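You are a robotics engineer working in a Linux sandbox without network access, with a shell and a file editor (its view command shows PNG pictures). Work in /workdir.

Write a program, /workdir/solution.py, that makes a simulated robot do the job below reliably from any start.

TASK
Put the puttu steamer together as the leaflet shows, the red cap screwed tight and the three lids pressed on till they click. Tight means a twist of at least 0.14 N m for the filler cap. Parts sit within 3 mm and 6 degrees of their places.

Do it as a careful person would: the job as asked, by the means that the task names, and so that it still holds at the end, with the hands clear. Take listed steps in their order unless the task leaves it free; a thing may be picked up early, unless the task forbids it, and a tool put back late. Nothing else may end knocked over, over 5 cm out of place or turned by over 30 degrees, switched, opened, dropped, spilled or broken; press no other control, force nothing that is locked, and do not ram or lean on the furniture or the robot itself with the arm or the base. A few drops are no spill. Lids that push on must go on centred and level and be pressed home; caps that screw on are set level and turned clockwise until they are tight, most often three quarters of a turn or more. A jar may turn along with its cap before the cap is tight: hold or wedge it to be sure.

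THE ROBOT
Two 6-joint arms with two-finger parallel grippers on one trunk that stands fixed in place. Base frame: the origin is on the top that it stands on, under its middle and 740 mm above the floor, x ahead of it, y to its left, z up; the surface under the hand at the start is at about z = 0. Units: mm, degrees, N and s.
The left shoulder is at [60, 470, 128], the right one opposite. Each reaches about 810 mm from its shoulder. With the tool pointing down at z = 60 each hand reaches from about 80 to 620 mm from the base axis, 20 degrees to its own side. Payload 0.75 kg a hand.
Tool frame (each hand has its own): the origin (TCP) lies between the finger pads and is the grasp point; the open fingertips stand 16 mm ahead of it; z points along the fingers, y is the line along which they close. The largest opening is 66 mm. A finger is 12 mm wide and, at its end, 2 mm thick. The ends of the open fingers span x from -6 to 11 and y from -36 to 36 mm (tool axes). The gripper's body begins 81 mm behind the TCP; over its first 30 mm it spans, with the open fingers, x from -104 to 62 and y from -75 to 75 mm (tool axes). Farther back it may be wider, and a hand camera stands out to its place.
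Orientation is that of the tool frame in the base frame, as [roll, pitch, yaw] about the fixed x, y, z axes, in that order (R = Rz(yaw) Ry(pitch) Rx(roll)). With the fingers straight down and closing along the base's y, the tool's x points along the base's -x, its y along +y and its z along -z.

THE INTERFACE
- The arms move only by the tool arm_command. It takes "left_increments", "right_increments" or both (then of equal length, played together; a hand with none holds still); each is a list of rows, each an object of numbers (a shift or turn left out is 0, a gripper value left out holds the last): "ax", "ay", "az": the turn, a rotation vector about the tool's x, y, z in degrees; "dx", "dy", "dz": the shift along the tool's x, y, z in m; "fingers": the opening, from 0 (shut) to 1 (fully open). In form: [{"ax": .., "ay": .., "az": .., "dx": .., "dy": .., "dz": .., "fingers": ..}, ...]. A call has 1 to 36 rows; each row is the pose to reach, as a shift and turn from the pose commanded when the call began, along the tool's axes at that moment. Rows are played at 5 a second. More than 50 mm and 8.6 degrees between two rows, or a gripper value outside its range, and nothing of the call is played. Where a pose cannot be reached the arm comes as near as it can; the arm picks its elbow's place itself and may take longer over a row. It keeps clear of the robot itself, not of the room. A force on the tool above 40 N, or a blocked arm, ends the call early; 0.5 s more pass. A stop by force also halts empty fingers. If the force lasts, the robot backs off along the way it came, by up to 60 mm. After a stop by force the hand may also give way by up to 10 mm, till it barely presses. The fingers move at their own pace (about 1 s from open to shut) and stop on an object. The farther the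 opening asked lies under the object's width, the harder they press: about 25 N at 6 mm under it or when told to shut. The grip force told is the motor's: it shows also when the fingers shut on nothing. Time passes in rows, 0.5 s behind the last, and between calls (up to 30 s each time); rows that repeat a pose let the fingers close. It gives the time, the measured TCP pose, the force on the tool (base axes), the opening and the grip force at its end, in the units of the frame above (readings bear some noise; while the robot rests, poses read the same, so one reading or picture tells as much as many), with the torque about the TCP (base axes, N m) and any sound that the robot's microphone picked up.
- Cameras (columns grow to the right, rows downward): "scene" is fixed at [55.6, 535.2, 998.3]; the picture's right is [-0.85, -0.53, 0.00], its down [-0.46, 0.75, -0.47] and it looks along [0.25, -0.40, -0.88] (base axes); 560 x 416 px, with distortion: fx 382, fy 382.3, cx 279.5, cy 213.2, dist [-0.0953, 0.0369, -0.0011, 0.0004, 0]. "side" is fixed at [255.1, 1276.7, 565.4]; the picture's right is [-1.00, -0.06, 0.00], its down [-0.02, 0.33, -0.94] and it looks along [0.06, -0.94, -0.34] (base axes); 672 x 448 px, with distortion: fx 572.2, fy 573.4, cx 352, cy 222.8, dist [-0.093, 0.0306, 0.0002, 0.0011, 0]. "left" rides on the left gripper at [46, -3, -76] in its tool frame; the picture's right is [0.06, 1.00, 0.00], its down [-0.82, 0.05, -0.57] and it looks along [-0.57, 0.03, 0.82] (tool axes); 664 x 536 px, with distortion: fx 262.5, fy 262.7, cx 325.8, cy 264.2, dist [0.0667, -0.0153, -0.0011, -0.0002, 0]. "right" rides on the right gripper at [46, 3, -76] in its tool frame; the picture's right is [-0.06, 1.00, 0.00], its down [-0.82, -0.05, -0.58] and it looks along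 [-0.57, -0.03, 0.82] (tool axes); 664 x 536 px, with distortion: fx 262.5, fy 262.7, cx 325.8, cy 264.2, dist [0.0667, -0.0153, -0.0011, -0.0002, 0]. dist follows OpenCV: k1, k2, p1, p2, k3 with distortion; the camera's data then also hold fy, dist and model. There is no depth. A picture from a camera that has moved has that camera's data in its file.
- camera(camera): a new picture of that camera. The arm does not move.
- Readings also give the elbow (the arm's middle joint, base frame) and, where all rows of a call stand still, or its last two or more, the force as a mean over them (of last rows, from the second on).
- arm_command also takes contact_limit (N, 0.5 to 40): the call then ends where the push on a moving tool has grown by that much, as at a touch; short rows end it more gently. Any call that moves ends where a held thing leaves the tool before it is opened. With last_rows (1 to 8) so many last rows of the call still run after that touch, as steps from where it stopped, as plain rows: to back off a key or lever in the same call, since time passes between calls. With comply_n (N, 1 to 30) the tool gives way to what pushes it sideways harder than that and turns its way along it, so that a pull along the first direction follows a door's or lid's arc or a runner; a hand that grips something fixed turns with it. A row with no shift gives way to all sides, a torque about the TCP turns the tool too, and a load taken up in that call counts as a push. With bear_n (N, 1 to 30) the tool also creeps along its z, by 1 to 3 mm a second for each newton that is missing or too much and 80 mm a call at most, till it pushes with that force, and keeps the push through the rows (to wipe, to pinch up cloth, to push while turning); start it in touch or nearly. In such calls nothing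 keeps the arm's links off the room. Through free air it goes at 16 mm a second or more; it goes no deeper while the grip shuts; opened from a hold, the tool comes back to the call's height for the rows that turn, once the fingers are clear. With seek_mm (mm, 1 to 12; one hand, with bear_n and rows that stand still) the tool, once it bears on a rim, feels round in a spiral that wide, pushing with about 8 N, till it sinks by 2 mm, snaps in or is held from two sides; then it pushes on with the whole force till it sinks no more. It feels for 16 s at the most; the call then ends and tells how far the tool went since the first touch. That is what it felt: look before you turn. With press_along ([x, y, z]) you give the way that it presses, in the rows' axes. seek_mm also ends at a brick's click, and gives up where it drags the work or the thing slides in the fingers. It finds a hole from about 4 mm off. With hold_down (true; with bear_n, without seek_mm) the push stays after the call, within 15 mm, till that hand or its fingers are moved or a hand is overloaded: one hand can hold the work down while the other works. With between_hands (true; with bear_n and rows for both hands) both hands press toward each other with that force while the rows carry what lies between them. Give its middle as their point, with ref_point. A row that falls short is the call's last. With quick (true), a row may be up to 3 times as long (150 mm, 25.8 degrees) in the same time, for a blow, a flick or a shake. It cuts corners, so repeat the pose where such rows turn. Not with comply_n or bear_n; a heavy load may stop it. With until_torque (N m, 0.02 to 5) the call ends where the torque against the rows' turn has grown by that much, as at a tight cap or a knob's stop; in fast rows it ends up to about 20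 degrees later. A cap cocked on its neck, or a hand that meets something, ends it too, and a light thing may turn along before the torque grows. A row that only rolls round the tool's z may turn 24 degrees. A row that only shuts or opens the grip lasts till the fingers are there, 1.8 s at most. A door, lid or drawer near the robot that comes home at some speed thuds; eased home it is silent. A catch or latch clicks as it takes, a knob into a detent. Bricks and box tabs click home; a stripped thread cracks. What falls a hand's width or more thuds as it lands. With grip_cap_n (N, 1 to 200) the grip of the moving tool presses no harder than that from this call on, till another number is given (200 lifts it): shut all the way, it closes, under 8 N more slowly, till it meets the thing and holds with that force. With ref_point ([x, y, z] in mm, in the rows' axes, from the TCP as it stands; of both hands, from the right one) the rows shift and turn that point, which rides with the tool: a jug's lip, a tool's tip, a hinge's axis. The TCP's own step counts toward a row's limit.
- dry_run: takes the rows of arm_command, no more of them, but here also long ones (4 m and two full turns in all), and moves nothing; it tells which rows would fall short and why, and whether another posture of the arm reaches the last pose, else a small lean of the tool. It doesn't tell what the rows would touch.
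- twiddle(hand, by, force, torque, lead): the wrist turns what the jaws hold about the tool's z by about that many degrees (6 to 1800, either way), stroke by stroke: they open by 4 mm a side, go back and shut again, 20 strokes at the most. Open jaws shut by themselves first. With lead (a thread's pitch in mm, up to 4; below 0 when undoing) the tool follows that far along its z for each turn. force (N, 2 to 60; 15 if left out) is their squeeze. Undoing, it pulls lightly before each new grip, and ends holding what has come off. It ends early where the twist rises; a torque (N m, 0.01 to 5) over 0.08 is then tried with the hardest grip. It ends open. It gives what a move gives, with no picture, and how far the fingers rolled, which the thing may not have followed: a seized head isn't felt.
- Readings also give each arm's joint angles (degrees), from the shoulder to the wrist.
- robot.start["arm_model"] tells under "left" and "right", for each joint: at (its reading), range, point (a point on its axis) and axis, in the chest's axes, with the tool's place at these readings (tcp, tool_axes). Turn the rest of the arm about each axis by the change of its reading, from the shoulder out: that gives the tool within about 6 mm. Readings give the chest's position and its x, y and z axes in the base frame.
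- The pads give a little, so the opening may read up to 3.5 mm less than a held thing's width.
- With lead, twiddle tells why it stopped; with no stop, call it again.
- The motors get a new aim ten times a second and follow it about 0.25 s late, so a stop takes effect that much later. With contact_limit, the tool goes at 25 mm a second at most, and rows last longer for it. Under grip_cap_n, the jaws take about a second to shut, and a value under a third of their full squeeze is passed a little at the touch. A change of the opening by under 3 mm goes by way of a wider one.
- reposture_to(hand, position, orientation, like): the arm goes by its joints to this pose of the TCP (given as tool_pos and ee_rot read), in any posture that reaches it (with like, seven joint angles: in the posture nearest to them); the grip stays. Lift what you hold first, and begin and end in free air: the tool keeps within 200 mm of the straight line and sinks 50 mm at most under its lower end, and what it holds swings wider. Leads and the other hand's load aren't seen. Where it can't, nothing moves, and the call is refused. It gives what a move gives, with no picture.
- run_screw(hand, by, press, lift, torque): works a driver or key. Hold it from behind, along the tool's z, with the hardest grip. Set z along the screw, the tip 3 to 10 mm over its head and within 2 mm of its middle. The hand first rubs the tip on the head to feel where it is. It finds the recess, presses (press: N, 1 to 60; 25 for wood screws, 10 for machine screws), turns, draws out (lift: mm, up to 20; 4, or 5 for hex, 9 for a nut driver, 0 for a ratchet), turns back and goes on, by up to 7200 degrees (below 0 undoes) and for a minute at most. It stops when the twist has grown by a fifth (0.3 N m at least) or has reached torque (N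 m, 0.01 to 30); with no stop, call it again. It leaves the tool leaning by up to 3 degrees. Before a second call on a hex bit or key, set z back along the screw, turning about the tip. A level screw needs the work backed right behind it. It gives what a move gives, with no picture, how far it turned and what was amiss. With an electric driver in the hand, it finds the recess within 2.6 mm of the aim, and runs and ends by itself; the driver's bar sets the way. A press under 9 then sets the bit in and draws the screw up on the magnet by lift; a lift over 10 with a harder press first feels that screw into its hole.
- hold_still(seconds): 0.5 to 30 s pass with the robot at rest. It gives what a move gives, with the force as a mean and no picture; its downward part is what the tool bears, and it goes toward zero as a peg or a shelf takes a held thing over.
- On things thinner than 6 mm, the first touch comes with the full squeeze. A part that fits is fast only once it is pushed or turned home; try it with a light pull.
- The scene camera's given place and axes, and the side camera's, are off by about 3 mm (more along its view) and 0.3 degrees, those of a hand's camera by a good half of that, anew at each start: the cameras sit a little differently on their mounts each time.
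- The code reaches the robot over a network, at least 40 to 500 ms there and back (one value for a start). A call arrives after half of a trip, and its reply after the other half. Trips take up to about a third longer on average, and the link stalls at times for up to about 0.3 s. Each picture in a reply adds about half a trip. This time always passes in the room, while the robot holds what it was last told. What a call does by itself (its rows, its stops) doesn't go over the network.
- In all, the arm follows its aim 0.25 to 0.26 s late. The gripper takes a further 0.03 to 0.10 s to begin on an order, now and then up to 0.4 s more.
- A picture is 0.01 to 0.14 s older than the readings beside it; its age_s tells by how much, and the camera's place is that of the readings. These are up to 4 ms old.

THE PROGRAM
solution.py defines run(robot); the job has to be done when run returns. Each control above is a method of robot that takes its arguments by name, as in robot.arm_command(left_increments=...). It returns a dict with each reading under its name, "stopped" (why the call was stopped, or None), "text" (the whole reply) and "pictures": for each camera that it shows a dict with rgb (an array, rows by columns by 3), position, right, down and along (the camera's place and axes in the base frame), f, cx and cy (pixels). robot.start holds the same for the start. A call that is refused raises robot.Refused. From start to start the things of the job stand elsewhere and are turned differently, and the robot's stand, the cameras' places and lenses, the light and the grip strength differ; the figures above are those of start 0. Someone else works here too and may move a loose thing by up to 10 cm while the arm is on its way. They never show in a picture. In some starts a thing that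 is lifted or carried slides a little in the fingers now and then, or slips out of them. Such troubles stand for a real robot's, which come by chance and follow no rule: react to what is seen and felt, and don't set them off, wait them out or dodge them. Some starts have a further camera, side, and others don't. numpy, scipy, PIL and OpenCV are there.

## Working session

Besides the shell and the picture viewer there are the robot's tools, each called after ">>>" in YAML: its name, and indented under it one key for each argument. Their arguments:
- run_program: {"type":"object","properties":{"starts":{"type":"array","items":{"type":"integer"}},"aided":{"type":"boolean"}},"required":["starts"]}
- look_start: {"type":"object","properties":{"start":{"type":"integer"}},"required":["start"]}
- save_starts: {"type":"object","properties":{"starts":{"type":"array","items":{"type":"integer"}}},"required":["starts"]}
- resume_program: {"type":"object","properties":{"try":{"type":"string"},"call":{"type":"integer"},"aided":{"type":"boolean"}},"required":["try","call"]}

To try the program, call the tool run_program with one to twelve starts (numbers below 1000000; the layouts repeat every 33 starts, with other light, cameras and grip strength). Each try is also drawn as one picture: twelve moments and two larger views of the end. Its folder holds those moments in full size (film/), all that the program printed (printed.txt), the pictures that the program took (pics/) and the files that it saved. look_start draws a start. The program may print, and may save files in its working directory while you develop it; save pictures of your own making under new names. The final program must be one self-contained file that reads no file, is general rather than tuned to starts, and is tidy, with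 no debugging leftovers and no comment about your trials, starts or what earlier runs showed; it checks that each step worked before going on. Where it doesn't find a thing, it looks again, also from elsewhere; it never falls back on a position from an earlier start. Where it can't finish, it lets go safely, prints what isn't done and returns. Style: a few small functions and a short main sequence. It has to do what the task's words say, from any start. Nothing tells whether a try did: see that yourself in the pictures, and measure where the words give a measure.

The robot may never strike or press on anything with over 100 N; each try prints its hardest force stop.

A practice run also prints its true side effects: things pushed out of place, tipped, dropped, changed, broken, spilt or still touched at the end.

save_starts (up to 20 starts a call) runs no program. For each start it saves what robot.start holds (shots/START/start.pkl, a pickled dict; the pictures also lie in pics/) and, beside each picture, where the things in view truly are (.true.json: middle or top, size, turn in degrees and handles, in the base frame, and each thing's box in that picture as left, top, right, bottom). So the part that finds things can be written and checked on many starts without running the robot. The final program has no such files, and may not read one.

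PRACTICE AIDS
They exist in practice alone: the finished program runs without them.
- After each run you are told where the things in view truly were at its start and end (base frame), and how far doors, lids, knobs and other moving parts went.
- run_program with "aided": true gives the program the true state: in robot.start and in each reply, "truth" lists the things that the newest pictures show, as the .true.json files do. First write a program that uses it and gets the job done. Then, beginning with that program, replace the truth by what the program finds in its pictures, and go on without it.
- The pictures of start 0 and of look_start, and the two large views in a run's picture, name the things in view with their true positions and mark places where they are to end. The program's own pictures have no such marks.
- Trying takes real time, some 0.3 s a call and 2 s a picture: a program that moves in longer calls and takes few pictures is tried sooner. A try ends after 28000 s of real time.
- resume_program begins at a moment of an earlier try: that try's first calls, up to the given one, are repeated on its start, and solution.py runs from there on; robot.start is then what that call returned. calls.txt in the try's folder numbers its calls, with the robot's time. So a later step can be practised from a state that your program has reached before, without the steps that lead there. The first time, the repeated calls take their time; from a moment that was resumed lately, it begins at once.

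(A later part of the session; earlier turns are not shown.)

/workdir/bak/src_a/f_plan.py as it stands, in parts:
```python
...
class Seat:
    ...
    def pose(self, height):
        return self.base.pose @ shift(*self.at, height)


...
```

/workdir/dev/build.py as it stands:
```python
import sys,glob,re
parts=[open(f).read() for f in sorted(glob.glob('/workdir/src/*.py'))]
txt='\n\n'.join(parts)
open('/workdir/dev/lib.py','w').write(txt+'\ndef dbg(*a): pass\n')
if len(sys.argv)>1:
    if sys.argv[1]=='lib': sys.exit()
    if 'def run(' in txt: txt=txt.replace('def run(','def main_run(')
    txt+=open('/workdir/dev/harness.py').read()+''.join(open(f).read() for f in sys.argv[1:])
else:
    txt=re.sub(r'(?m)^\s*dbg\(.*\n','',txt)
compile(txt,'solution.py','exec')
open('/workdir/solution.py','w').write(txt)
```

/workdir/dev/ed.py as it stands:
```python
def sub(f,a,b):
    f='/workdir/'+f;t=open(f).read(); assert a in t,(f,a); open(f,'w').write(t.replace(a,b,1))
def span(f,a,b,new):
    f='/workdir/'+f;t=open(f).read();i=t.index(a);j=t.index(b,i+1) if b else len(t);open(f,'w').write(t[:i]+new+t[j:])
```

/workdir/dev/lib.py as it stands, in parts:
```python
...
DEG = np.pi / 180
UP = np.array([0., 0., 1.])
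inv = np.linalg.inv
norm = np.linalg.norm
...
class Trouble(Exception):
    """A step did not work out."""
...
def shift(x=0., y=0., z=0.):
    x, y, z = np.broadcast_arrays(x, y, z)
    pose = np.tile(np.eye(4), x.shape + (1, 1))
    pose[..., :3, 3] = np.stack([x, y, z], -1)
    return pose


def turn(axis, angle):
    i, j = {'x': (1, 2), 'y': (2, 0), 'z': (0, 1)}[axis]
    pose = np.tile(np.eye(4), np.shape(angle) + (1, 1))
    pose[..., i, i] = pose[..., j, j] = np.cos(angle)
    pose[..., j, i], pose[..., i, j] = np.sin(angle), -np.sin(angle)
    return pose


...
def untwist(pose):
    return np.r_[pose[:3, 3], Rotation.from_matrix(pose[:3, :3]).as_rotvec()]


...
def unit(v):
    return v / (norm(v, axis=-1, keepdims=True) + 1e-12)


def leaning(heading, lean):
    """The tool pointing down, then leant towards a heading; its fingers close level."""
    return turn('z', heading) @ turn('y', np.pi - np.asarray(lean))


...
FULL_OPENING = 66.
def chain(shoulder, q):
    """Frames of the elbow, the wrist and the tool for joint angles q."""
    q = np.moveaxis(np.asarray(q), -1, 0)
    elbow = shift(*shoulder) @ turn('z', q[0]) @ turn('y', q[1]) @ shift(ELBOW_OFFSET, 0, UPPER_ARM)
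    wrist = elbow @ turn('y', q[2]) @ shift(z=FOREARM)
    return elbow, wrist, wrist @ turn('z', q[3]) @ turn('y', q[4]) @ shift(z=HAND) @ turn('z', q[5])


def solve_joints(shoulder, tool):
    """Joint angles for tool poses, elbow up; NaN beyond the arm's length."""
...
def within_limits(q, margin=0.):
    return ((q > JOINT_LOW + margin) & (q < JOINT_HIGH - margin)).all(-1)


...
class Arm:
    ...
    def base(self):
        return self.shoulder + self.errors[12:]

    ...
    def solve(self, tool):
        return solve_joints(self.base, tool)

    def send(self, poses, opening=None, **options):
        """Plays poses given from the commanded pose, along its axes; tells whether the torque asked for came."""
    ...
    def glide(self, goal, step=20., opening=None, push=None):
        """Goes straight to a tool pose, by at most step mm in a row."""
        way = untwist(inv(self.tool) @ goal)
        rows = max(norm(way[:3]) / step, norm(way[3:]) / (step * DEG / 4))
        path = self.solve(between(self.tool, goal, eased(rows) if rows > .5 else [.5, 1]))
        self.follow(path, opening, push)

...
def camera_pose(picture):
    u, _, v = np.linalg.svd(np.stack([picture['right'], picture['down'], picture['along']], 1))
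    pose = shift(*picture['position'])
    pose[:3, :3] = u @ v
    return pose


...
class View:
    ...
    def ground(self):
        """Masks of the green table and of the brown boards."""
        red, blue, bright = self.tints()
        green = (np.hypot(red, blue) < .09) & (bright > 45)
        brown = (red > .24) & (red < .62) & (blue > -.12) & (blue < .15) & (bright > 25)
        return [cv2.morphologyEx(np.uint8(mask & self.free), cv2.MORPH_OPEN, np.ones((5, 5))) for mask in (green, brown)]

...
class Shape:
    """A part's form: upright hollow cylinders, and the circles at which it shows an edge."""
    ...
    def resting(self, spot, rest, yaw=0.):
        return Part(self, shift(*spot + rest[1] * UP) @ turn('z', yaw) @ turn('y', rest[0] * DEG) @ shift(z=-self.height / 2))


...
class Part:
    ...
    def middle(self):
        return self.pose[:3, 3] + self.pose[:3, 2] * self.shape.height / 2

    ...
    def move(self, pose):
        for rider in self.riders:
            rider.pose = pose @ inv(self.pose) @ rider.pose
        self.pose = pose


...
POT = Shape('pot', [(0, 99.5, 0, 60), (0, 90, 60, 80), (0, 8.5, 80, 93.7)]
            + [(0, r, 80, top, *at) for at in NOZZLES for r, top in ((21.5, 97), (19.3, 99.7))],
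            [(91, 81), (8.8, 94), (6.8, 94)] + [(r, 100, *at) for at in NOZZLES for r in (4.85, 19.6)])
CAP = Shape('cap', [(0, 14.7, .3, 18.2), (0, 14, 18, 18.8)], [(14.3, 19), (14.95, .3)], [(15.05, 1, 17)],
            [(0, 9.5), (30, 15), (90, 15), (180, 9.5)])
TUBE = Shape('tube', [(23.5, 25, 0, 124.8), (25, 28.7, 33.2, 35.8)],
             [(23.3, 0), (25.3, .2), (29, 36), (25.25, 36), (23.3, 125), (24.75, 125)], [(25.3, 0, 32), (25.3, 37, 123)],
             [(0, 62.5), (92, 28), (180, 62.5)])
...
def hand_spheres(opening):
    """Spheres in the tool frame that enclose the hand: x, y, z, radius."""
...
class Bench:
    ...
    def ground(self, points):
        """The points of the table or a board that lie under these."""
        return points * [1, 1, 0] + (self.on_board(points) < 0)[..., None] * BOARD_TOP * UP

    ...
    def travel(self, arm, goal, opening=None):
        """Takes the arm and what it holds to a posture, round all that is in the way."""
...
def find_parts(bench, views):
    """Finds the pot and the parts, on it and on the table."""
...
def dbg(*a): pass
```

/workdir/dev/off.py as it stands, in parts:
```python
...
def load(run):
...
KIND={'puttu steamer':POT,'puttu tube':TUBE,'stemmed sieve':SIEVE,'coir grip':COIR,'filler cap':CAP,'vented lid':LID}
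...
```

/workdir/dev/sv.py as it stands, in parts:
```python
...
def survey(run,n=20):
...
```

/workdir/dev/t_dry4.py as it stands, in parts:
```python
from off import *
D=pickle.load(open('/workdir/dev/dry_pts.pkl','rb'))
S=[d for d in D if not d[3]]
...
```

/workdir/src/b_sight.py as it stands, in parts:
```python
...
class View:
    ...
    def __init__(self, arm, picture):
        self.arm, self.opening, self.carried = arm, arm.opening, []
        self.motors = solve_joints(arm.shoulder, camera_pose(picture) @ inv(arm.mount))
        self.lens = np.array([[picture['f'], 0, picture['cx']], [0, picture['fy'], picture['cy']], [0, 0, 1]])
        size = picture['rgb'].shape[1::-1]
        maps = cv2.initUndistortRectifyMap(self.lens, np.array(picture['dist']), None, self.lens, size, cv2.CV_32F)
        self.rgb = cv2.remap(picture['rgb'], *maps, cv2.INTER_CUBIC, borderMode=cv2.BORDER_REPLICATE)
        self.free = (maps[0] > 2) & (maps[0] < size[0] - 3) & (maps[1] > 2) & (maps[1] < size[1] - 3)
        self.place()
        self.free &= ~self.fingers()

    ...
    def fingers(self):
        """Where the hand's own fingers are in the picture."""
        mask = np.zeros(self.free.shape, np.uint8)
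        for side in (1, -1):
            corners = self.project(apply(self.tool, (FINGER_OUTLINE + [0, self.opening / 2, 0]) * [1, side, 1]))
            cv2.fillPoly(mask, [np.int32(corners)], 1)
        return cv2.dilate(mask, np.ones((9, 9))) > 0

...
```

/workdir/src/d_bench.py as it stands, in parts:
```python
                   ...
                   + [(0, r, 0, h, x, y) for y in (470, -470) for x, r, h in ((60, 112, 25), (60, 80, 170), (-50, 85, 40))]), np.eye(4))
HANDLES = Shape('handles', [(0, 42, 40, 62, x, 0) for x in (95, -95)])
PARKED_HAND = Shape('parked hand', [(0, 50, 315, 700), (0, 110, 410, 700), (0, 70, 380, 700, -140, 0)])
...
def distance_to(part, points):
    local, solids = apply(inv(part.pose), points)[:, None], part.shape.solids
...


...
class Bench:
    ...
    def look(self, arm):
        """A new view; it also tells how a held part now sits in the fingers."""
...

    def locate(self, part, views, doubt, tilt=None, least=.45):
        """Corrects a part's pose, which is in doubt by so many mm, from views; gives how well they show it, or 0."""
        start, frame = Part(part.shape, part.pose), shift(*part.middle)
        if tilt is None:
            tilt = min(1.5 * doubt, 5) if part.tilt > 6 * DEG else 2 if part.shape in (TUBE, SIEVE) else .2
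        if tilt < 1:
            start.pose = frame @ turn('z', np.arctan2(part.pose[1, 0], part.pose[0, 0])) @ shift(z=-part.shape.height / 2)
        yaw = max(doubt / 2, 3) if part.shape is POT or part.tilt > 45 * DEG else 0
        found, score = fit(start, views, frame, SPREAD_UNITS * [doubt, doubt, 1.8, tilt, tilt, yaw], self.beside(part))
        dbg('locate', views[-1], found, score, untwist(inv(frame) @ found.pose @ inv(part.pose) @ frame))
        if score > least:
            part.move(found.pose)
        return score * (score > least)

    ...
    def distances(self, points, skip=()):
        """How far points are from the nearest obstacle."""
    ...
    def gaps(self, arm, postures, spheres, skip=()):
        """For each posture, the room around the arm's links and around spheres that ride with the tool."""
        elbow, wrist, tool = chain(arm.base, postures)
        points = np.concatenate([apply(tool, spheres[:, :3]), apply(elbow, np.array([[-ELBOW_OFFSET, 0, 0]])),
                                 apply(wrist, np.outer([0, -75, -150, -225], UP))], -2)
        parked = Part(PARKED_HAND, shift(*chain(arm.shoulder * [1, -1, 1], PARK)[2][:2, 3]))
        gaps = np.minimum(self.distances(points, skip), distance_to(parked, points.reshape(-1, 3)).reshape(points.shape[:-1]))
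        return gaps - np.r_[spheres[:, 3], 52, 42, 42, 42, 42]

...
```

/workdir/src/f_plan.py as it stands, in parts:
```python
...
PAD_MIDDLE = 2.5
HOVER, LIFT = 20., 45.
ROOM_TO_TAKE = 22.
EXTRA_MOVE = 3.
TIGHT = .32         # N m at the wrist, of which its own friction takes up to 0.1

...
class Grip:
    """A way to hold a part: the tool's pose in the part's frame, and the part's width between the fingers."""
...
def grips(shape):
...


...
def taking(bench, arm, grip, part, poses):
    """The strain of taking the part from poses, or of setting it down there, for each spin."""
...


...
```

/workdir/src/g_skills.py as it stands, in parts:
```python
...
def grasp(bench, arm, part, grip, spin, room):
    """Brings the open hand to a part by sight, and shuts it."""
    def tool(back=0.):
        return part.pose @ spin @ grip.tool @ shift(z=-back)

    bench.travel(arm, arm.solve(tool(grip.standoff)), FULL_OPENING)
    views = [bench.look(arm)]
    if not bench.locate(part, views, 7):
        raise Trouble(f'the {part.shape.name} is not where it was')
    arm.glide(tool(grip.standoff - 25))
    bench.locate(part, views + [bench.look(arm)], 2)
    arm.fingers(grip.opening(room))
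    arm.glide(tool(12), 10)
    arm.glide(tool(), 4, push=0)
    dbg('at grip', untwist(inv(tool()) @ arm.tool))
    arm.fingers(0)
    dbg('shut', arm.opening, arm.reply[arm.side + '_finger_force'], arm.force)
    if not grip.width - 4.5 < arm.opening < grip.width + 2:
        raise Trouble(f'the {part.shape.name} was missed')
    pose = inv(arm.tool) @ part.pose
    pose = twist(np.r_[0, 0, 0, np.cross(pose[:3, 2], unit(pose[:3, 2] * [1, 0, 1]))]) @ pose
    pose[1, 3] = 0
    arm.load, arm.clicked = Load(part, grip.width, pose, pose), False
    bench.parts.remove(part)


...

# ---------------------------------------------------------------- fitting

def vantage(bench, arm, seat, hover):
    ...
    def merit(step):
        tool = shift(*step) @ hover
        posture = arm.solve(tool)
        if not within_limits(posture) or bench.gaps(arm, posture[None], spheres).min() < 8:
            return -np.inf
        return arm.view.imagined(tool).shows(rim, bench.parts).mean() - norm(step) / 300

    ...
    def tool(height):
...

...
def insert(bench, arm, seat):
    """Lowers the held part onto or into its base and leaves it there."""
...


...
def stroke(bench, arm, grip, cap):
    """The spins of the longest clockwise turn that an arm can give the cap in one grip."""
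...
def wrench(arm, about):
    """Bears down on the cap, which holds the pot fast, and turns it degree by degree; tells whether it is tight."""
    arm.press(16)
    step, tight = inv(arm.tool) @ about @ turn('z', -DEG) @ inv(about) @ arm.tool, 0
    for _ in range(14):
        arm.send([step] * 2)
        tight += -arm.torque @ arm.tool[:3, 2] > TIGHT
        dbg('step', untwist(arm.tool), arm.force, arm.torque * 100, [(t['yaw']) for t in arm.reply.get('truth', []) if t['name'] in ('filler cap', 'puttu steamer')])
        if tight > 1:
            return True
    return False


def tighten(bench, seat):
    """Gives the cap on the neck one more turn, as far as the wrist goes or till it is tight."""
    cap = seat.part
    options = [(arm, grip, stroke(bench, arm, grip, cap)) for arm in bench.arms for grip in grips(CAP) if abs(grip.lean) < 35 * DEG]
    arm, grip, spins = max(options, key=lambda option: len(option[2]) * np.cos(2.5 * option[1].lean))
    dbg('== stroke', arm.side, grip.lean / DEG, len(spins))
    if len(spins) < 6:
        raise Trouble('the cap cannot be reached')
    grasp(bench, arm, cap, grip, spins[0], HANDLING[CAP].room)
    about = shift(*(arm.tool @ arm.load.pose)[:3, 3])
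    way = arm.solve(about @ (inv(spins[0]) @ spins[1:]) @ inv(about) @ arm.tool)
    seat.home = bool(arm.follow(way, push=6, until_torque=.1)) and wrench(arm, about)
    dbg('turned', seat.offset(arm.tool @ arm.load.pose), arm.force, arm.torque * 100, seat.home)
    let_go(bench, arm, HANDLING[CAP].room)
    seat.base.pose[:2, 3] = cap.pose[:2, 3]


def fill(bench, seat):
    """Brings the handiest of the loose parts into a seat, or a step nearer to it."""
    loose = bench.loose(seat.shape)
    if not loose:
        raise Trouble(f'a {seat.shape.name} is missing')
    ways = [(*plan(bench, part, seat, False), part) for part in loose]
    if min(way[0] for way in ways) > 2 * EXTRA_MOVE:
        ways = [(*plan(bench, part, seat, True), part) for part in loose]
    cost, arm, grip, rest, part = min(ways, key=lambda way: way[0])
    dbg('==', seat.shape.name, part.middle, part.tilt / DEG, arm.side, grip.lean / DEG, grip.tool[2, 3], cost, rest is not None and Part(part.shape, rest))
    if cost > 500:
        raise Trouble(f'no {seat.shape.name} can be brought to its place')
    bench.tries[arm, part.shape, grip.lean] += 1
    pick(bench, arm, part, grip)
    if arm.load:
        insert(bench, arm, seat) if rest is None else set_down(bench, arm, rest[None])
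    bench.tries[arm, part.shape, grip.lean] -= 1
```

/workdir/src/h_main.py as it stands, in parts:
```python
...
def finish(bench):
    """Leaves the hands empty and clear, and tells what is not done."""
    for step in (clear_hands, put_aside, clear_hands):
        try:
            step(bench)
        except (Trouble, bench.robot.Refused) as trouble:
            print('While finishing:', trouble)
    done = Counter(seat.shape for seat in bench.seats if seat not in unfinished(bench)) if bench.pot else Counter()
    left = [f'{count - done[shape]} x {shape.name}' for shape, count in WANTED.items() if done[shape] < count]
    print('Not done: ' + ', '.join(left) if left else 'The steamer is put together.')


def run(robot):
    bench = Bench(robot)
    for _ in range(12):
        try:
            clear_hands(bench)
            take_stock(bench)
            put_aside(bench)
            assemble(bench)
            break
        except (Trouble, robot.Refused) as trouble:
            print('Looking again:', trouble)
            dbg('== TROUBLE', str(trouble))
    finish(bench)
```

```bash
cd /workdir; python3 - <<'E'
import sys; sys.path.insert(0,'/workdir/dev')
from ed import *
sub('src/b_sight.py',"""        self.motors = solve_joints(arm.shoulder, camera_pose(picture) @ inv(arm.mount))
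""","""        motors = solve_joints(arm.shoulder, camera_pose(picture) @ inv(arm.mount))
        self.motors = arm.motors if np.isnan(motors).any() else motors
""")
sub('src/g_skills.py',"if not within_limits(posture) or","if not within_limits(posture, 8 * DEG) or")
sub('src/d_bench.py',"HANDLES = Shape(","""KEEP_OUT = Part(Shape('keep out', [(0, 63, 0, 90)] + [(0, r, 0, h, 60, y) for y in (470, -470) for r, h in ((120, 100), (102, 130))]), np.eye(4))
HANDLES = Shape(""")
sub('src/d_bench.py',"""        gaps = np.minimum(self.distances(points, skip), distance_to(parked, points.reshape(-1, 3)).reshape(points.shape[:-1]))
""","""        gaps = self.distances(points, skip)
        for zone in (parked, KEEP_OUT):
            gaps = np.minimum(gaps, distance_to(zone, points.reshape(-1, 3)).reshape(gaps.shape))
""")
sub('src/g_skills.py',"""    arm.fingers(0)
    dbg('shut'""","""    if norm((inv(tool()) @ arm.tool)[:3, 3]) > 10:
        raise Trouble(f'the hand does not get to the {part.shape.name}')
    arm.fingers(0)
    dbg('shut'""")
span('src/g_skills.py',"    step, tight = inv(arm.tool)","def tighten","""    step, twists = inv(arm.tool) @ about @ turn('z', -DEG) @ inv(about) @ arm.tool, []
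    while len(twists) < 14 and (np.array(twists) > FIRM).sum() < 2:
        arm.send([step] * 2)
        twists.append(-arm.torque @ arm.tool[:3, 2])
        dbg('step', untwist(arm.tool), arm.force, arm.torque * 100, [(t['yaw']) for t in arm.reply.get('truth', []) if t['name'] in ('filler cap', 'puttu steamer')])
    return sorted(twists)[-2] > TIGHT


""")
sub('src/f_plan.py',"TIGHT = .32         # N m at the wrist, of which its own friction takes up to 0.1","TIGHT, FIRM = .28, .32      # N m at the wrist, of which its own friction takes up to 0.1")
sub('src/g_skills.py',"""    seat.base.pose[:2, 3] = cap.pose[:2, 3]
""","""    seat.base.pose[:2, 3] = cap.pose[:2, 3]
    bench.locate(seat.base, [bench.look(arm)], 3, yaw=6)
""")
sub('src/d_bench.py',"doubt, tilt=None, least=.45):","doubt, tilt=None, least=.45, yaw=3):")
sub('src/d_bench.py',"yaw = max(doubt / 2, 3) if","yaw = max(doubt / 2, yaw) if")
sub('src/g_skills.py',"""    options = [(arm, grip, stroke(bench, arm, grip, cap)) for arm in bench.arms for grip in grips(CAP) if abs(grip.lean) < 35 * DEG]
""","""    centred = [Grip(CAP, grip.tool @ shift(PAD_MIDDLE), grip.width) for grip in grips(CAP) if abs(grip.lean) < 35 * DEG]
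    options = [(arm, grip, stroke(bench, arm, grip, cap)) for arm in bench.arms for grip in centred]
""")
sub('src/h_main.py',"""        except (Trouble, robot.Refused) as trouble:
            print('Looking again:', trouble)
            dbg('== TROUBLE', str(trouble))""","""        except Exception as trouble:
            print('Looking again:', trouble)
            dbg('== TROUBLE', str(trouble), '' if isinstance(trouble, Trouble) else repr(_tb.format_exc()[-900:]))""")
sub('src/h_main.py',"except (Trouble, bench.robot.Refused) as trouble:","except Exception as trouble:")
E
grep -n "def span" -A8 dev/ed.py; sed -n '/^def wrench/,/^def fill/p' src/g_skills.py | head -40; cat dev/sv.py | head -50; cat dev/t_find.py | head -40
```

```text
3:def span(f,a,b,new):
4-    f='/workdir/'+f;t=open(f).read();i=t.index(a);j=t.index(b,i+1) if b else len(t);open(f,'w').write(t[:i]+new+t[j:])
def wrench(arm, about):
    """Bears down on the cap, which holds the pot fast, and turns it degree by degree; tells whether it is tight."""
    arm.press(16)
    step, twists = inv(arm.tool) @ about @ turn('z', -DEG) @ inv(about) @ arm.tool, []
    while len(twists) < 14 and (np.array(twists) > FIRM).sum() < 2:
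        arm.send([step] * 2)
        twists.append(-arm.torque @ arm.tool[:3, 2])
        dbg('step', untwist(arm.tool), arm.force, arm.torque * 100, [(t['yaw']) for t in arm.reply.get('truth', []) if t['name'] in ('filler cap', 'puttu steamer')])
    return sorted(twists)[-2] > TIGHT


def tighten(bench, seat):
    """Gives the cap on the neck one more turn, as far as the wrist goes or till it is tight."""
    cap = seat.part
    centred = [Grip(CAP, grip.tool @ shift(PAD_MIDDLE), grip.width) for grip in grips(CAP) if abs(grip.lean) < 35 * DEG]
    options = [(arm, grip, stroke(bench, arm, grip, cap)) for arm in bench.arms for grip in centred]
    arm, grip, spins = max(options, key=lambda option: len(option[2]) * np.cos(2.5 * option[1].lean))
    dbg('== stroke', arm.side, grip.lean / DEG, len(spins))
    if len(spins) < 6:
        raise Trouble('the cap cannot be reached')
    grasp(bench, arm, cap, grip, spins[0], HANDLING[CAP].room)
    about = shift(*(arm.tool @ arm.load.pose)[:3, 3])
    way = arm.solve(about @ (inv(spins[0]) @ spins[1:]) @ inv(about) @ arm.tool)
    seat.home = bool(arm.follow(way, push=6, until_torque=.1)) and wrench(arm, about)
    dbg('turned', seat.offset(arm.tool @ arm.load.pose), arm.force, arm.torque * 100, seat.home)
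    let_go(bench, arm, HANDLING[CAP].room)
    seat.base.pose[:2, 3] = cap.pose[:2, 3]
    bench.locate(seat.base, [bench.look(arm)], 3, yaw=6)


def fill(bench, seat):
from off import *
import glob,os
RUNS=sorted([os.path.basename(d) for p in ('009','010','011','012') for d in glob.glob('/workdir/runs/%s_*'%p)],key=lambda s:int(s.split('start')[1]))
seen=set();RUNS=[r for r in RUNS if not (r.split('start')[1] in seen or seen.add(r.split('start')[1]))]
def survey(run,n=20):
    log=pickle.load(open('/workdir/runs/'+run+'/log.pkl','rb'));rb=Fake(log[0][2]);bench=Bench(rb);arms={a.side:a for a in bench.arms}
    files=sorted([f for f in glob.glob('/workdir/runs/'+run+'/pics/*.png') if not os.path.basename(f).startswith('000_')],key=lambda f:int(os.path.basename(f).split('_')[0]))
    views=[];T={}
    for n_,k,r in log:
        if n_=='note': continue
        if 'left_tool_pos' in r:
            for a in bench.arms: a.read(r)
        for t in r.get('truth') or []: T[(t['name'],tuple(np.round(np.array(t['centre'])/8)))]=t
        if n_=='camera':
            views.append(View(arms[k['camera']],dict(r['pictures'][k['camera']],rgb=cv2.imread(files[len(views)])[...,::-1].copy())))
            if len(views)==n: break
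    f='/workdir/runs/'+run+'/cal.pkl'
    if os.path.exists(f):
        E,B=pickle.load(open(f,'rb'))
        for a,e in zip(bench.arms,E): a.errors=e
        for v in views: v.tints()
    else:
        B=calibrate(bench.arms,views);pickle.dump(([a.errors for a in bench.arms],B),open(f,'wb'))
    for v in views: v.place()
    bench.boards=B;bench.measure_room(views);T=list(T.values())
    bs={t['name']:t for t in T if 'board' in t['name']}
    P=[]
    for p in true_parts(T,frame_from_boards(B,list(bs.values()))):
        if not any(norm(p.middle-q.middle)<15 for q in P): P.append(p)
    return bench,views,P
if __name__=='__main__':
    for r in RUNS[int(sys.argv[1])::2]:
        t=time.time();b,V,P=survey(r);print(r,len(P),np.round([b.near,b.far,b.right,b.left]),np.round(b.leaflet),'%.0fs'%(time.time()-t),[(p.shape.name[:4],p.t['tilt']) for p in P if p.t['tilt']>3],flush=True)
from sv import *
def fmt(x):
    if isinstance(x,Part): return '%s@%s t%.0f'%(x.shape.name,x.middle.round(),x.tilt/DEG)
    if isinstance(x,np.ndarray): return str(x.round())
    if isinstance(x,float): return '%.2f'%x
    return str(x)
LOG=[]
lib.dbg=lambda *a: LOG.append(a) if a[0]!='locate' else None
runs=RUNS[int(sys.argv[1][1])::2] if sys.argv[1][0]=='h' else [r for r in RUNS if r.split('start')[1] in sys.argv[1].split(',')]
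for run in runs:
    b,V,P=survey(run);LOG.clear();t=time.time();find_parts(b,V);t=time.time()-t
    bad=[];err=[];left=list(b.parts)
    for p in P:
        q=min([q for q in left if q.shape is p.shape],key=lambda q:norm(q.middle-p.middle),default=None)
        if q is None or norm(q.middle-p.middle)>15: bad.append('MISS '+fmt(p)+'/%d'%p.t['tilt']);continue
        left.remove(q);e=norm(q.middle-p.middle);err.append(e)
        dy=(np.arctan2(q.pose[1,0],q.pose[0,0])/DEG-p.t['yaw']+60)%120-60 if p.shape is POT else 0
        if e>5 or abs(q.tilt/DEG-p.t['tilt'])>6 or abs(dy)>4: bad.append('OFF '+fmt(q)+' true '+fmt(p)+'/%d dy%.0f'%(p.t['tilt'],dy))
    print(run,'%.0fs'%t,'spots',sum(a[0]=='spot' for a in LOG),'err %.1f'%np.median(err),'low',sorted([round(float(a[-1]),2) for a in LOG if a[0]=='spot' and a[-2] in b.parts])[:3],'hi',max([round(float(a[-1]),2) for a in LOG if a[0]=='spot' and a[-2] not in b.parts]+[0]),bad,['FALSE '+fmt(q) for q in left],flush=True)
    if len(sys.argv)>2:
        for a in LOG: print('  ',*map(fmt,a))
```

```bash
cd /workdir; python3 - <<'E'
import sys; sys.path.insert(0,'/workdir/dev')
from ed import *
sub('src/g_skills.py',"""# ---------------------------------------------------------------- fitting
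""",'''def shove(bench, part):
    """Pushes a lying part along its length, out of a spot where the fingers cannot get round it."""
    along, ways = unit(part.pose[:3, 2] * [1, 1, 0]), []
    for arm, way, heading, lean in itertools.product(bench.arms, (along, -along), (90, -90), (0, 30, -30)):
        line = bench.ground(part.middle + way * np.arange(-part.shape.height / 2 - 40, part.shape.height / 2 + SHOVE, 10)[:, None])
        tool = leaning(np.arctan2(way[1], way[0]) + heading * DEG, lean * DEG)
        tools = shift(*(line[[0, *range(3 + SHOVE // 10)]] + 26 * UP).T) @ tool
        tools[0, 2, 3] += 70
        postures = arm.solve(tools)
        if within_limits(postures, 5 * DEG).all() and np.ptp(postures, axis=0).max() < 1.5:
            room = min(bench.gaps(arm, postures, hand_spheres(0), [part]).min() * 5,
                       bench.distances(line[-6:] + 60 * UP, [part]).min() - 25, line[-1, 0] - bench.near - 40)
            ways.append((room - abs(lean) / 30, arm, way, tools))
    room, arm, way, tools = max(ways, key=lambda option: option[0], default=(0,) * 4)
    dbg('== shove', part, room, way)
    if room <= 0:
        raise Trouble(f'the {part.shape.name} cannot be reached')
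    bench.travel(arm, arm.solve(tools[0]), 0)
    arm.glide(tools[1], 10)
    arm.glide(tools[-1], 4)
    part.move(shift(*way * (SHOVE - 10)) @ part.pose)
    arm.glide(shift(*80 * UP - 15 * way) @ tools[-1], 10)
    arm.fingers(FULL_OPENING)
    bench.locate(part, [bench.look(arm)], 10)


# ---------------------------------------------------------------- fitting
''')
sub('src/f_plan.py',"HOVER, LIFT = 20., 45.","HOVER, LIFT, SHOVE = 20, 45, 80")
sub('src/g_skills.py',"""    if cost > 500:
        raise Trouble(f'no {seat.shape.name} can be brought to its place')
""","""    if cost > 500:
        return shove(bench, max(loose, key=lambda part: np.sin(part.tilt)))
""")
E
python3 dev/build.py lib; cd dev; cat > t_all.py <<'E'
from sv import *
# plans for all layouts from true places (pot + loose parts), with the room of one survey
import json
b,V,P=survey('012_start14');b.far=735.;b.right=-600.;b.left=720
def truth(s):
    T={}
    for f in glob.glob(f'/workdir/shots/{s}/pics/*.true.json'):
        d=json.load(open(f));d=d if isinstance(d,list) else d.get('things',d)
        for t in d: T[(t['name'],tuple(t['centre']))]=t
    return list(T.values())
for s in map(int,sys.argv[1].split(',')) if len(sys.argv)>1 else range(33):
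    T=truth(s);bs=[t for t in T if 'board' in t['name']];lf=[t for t in T if 'leaflet' in t['name']]
    if len(bs)==2: b.boards=np.array([[*t['centre'][:2],0,0] for t in bs])
    if lf: b.leaflet=(lf[0]['centre'][0]-85,lf[0]['centre'][1],200)
    parts=[]
    for t in T:
        if t['name'] in KIND:
            sh=KIND[t['name']];c=np.array(t['centre'],float)
            if t['tilt']>45:
                d=min([(norm(c[:2]-q[:2]),k) for k,q in enumerate(b.boards)])[1]
                yaw=t['yaw']*DEG+np.pi/2
                ax=np.array([np.cos(yaw),np.sin(yaw)])
                if ax@(b.boards[d][:2]-c[:2])>0: yaw+=np.pi
                p=sh.resting(c*[1,1,0],(t['tilt'],c[2]),yaw)
            else: p=Part(sh,shift(*c)@turn('z',t['yaw']*DEG)@shift(z=-sh.height/2))
            parts.append(p)
    b.parts=parts;b.pot=[p for p in parts if p.shape is POT][0];out=[]
    for p in parts:
        if p.shape is POT: continue
        opts=[(a,g) for a in b.arms for g in grips(p.shape) if abs(g.lean)<p.tilt+75*DEG]
        c=min(taking(b,a,g,p,p.pose).min() for a,g in opts)
        if c>2.2: out.append('%s%s t%.0f %.1f'%(p.shape.name[:4],p.middle[:2].round(),p.tilt/DEG,c))
    print(s,len(parts),out,flush=True)
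E
python3 t_all.py
```

```text
0 14 []
1 13 []
2 14 ['siev[ 610. -264.] t100 inf']
3 14 []
4 14 []
5 14 []
6 14 []
7 14 []
8 14 []
9 14 []
10 14 []
11 14 []
12 14 []
13 14 ['siev[ 591. -285.] t100 inf']
14 14 ['tube[ 94. 335.] t92 inf']
15 14 ['siev[ 613. -235.] t100 inf']
16 14 []
17 14 ['siev[ 612. -231.] t100 inf']
18 14 []
19 14 []
20 14 []
21 14 []
22 14 []
23 14 []
24 14 []
25 14 []
26 14 []
27 14 []
28 14 []
29 14 []
30 14 []
31 14 []
32 14 []
```

```bash
cd /workdir; cat > dev/t_shove.py <<'E'
from sv import *
b,V,P=survey('012_start14');find_parts(b,V)
lib.dbg=lambda *a:print(*a)
p=[p for p in b.parts if p.shape is TUBE and p.middle[0]<150][0]
def tr(arm,q,o=None): print('travel',arm.side,q/DEG,chain(arm.base,q)[2][:3,3]);raise SystemExit
b.travel=tr
shove(b,p)
E
cd dev; python3 t_shove.py | cut -c1-60,250-; cd ..; python3 dev/build.py dev/none.py
```

```text
== shove Part(shape=Shape(name='tube', solids=array([[ 23.5,
       [ 25. ,  28.7,  33.2,  35.8,   0. ,   0. ]]), rings=[)]), pose=array([[  0.01,   0.  ,  -1.  , 157.89],
       [ -0.  ,  -1.  ,  -0.  , 335.47],
       [ -1.  ,   0.  ,  -0.01,  28.13],
       [  0.  ,   0.  ,   0.  ,   1.  ]])) 0.488550412377946
travel left [-105.82  -11.9   135.66   -7.86   85.34  -13.15
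```

```bash
cd /workdir; cat > dev/t_shove.py <<'E'
from sv import *
bench,V,P=survey('012_start14');find_parts(bench,V)
part=[p for p in bench.parts if p.shape is TUBE and p.middle[0]<150][0]
along = unit(part.pose[:3, 2] * [1, 1, 0])
for arm, way, heading, lean in itertools.product(bench.arms[:1], (along, -along), (90, -90), (0, 15,-15,30, -30)):
    line = bench.ground(part.middle + way * np.arange(-part.shape.height / 2 - 40, part.shape.height / 2 + SHOVE, 10)[:, None])
    tool = leaning(np.arctan2(way[1], way[0]) + heading * DEG, lean * DEG)
    tools = shift(*(line[[0, *range(3 + SHOVE // 10)]] + 26 * UP).T) @ tool
    tools[0, 2, 3] += 70
    q = arm.solve(tools)
    g=bench.gaps(arm, q, hand_spheres(0), [part])
    print(way[0].round(),heading,lean,within_limits(q,5*DEG).all(),np.ptp(q,axis=0).max().round(1),g.min().round(1),np.unravel_index(g.argmin(),g.shape)[1],(bench.distances(line[-6:] + 60 * UP, [part]).min() - 25).round(), (line[-1, 0] - bench.near - 40).round(),(q.max(0)/DEG).round(),(q.min(0)/DEG).round())
E
cd dev; python3 t_shove.py
```

```text
-1.0 90 0 False 0.5 -27.3 68 23.0 -31.0 [-45. -15. 158.  -0.  64.  45.] [-75. -27. 141.  -0.  46.  15.]
-1.0 90 15 False 0.8 -45.9 68 23.0 -31.0 [-32. -21. 167.  -9.  58.  74.] [-66. -40. 147. -21.  39.  30.]
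-1.0 90 -15 True 0.4 -5.4 53 23.0 -31.0 [-54.  -7. 150.  11.  73.  33.] [-79. -17. 136.   3.  57.   9.]
-1.0 90 30 False 0.8 -59.1 68 23.0 -31.0 [-15. -20. 175. -34.  59. 112.] [-44. -52. 153. -47.  40.  69.]
-1.0 90 -30 True 0.4 5.3 5 23.0 -31.0 [-60.   3. 143.  16.  83.  25.] [-81.  -7. 130.   5.  68.   6.]
-1.0 -90 0 False 0.5 -46.6 69 23.0 -31.0 [ -45.  -15.  158.    0.   64. -135.] [ -75.  -27.  141.    0.   46. -165.]
-1.0 -90 15 False 0.4 -17.9 69 23.0 -31.0 [ -54.   -7.  150.   11.   73. -147.] [ -79.  -17.  136.    3.   57. -171.]
-1.0 -90 -15 False 0.8 -66.3 69 23.0 -31.0 [ -32.  -21.  167.   -9.   58. -106.] [ -66.  -40.  147.  -21.   39. -150.]
-1.0 -90 30 False 0.4 8.5 0 23.0 -31.0 [ -60.    3.  143.   16.   83. -155.] [ -81.   -7.  130.    5.   68. -174.]
-1.0 -90 -30 False 0.8 -76.5 69 23.0 -31.0 [-15. -20. 175. -34.  59. -68.] [ -44.  -52.  153.  -47.   40. -111.]
1.0 90 0 False 6.2 -58.4 69 23.0 244.0 [-76. -24. 159.   0.  68. 177.] [-116.  -35.  148.   -0.   48. -179.]
1.0 90 15 False 6.2 -25.7 69 23.0 244.0 [-80. -13. 151.   3.  76. 178.] [-110.  -24.  141.   -6.   58. -179.]
1.0 90 -15 False 6.1 -85.6 69 23.0 244.0 [-69. -35. 168.  15.  61. 174.] [-128.  -47.  154.   -8.   40. -177.]
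1.0 90 30 False 6.3 5.2 3 23.0 244.0 [-82.  -1. 143.   4.  85. 179.] [-106.  -12.  136.   -8.   69. -180.]
1.0 90 -30 False 5.9 -105.1 69 23.0 244.0 [-48. -40. 176.  42.  62. 163.] [-151.  -61.  161.  -31.   35. -173.]
1.0 -90 0 False 0.7 -33.0 68 23.0 244.0 [-76. -24. 159.   0.  68.  14.] [-116.  -35.  148.   -0.   48.  -26.]
1.0 -90 15 False 1.3 -49.2 68 23.0 244.0 [-69. -35. 168.  15.  61.  27.] [-128.  -47.  154.   -8.   40.  -49.]
1.0 -90 -15 True 0.5 -10.9 68 23.0 244.0 [-80. -13. 151.   3.  76.   8.] [-110.  -24.  141.   -6.   58.  -18.]
1.0 -90 30 False 2.7 -70.3 68 23.0 244.0 [-48. -40. 176.  42.  62.  63.] [-151.  -61.  161.  -31.   35.  -91.]
1.0 -90 -30 True 0.4 0.3 5 23.0 244.0 [-82.  -1. 143.   4.  85.   5.] [-106.  -12.  136.   -8.   69.  -13.]
```

```bash
cd /workdir; python3 - <<'E'
import sys; sys.path.insert(0,'/workdir/dev')
from ed import *
sub('src/g_skills.py',"(90, -90), (0, 30, -30)):","(90, -90), range(-30, 31, 10)):")
sub('src/g_skills.py',"heading * DEG, lean * DEG)\n","heading * DEG, lean * DEG) @ shift(z=-16)\n")
sub('src/g_skills.py',"]] + 26 * UP).T)","]] + 11 * UP).T)")
E
python3 dev/build.py lib; cat > dev/t_shove.py <<'E'
from sv import *
b,V,P=survey('012_start14');find_parts(b,V)
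lib.dbg=lambda *a:print(*a[2:])
p=[p for p in b.parts if p.shape is TUBE and p.middle[0]<150][0]
def tr(arm,q,o=None): print('travel',arm.side,q/DEG,chain(arm.base,q)[2][:3,3]);raise SystemExit
b.travel=tr
shove(b,p)
E
cd dev; python3 t_shove.py; cd ..;  python3 dev/build.py dev/none.py
```

```text
22.0 [1. 0. 0.]
travel left [-105.33  -10.32  134.33   -7.62   85.14  -12.71] [ -6.91 327.46  94.86]
```

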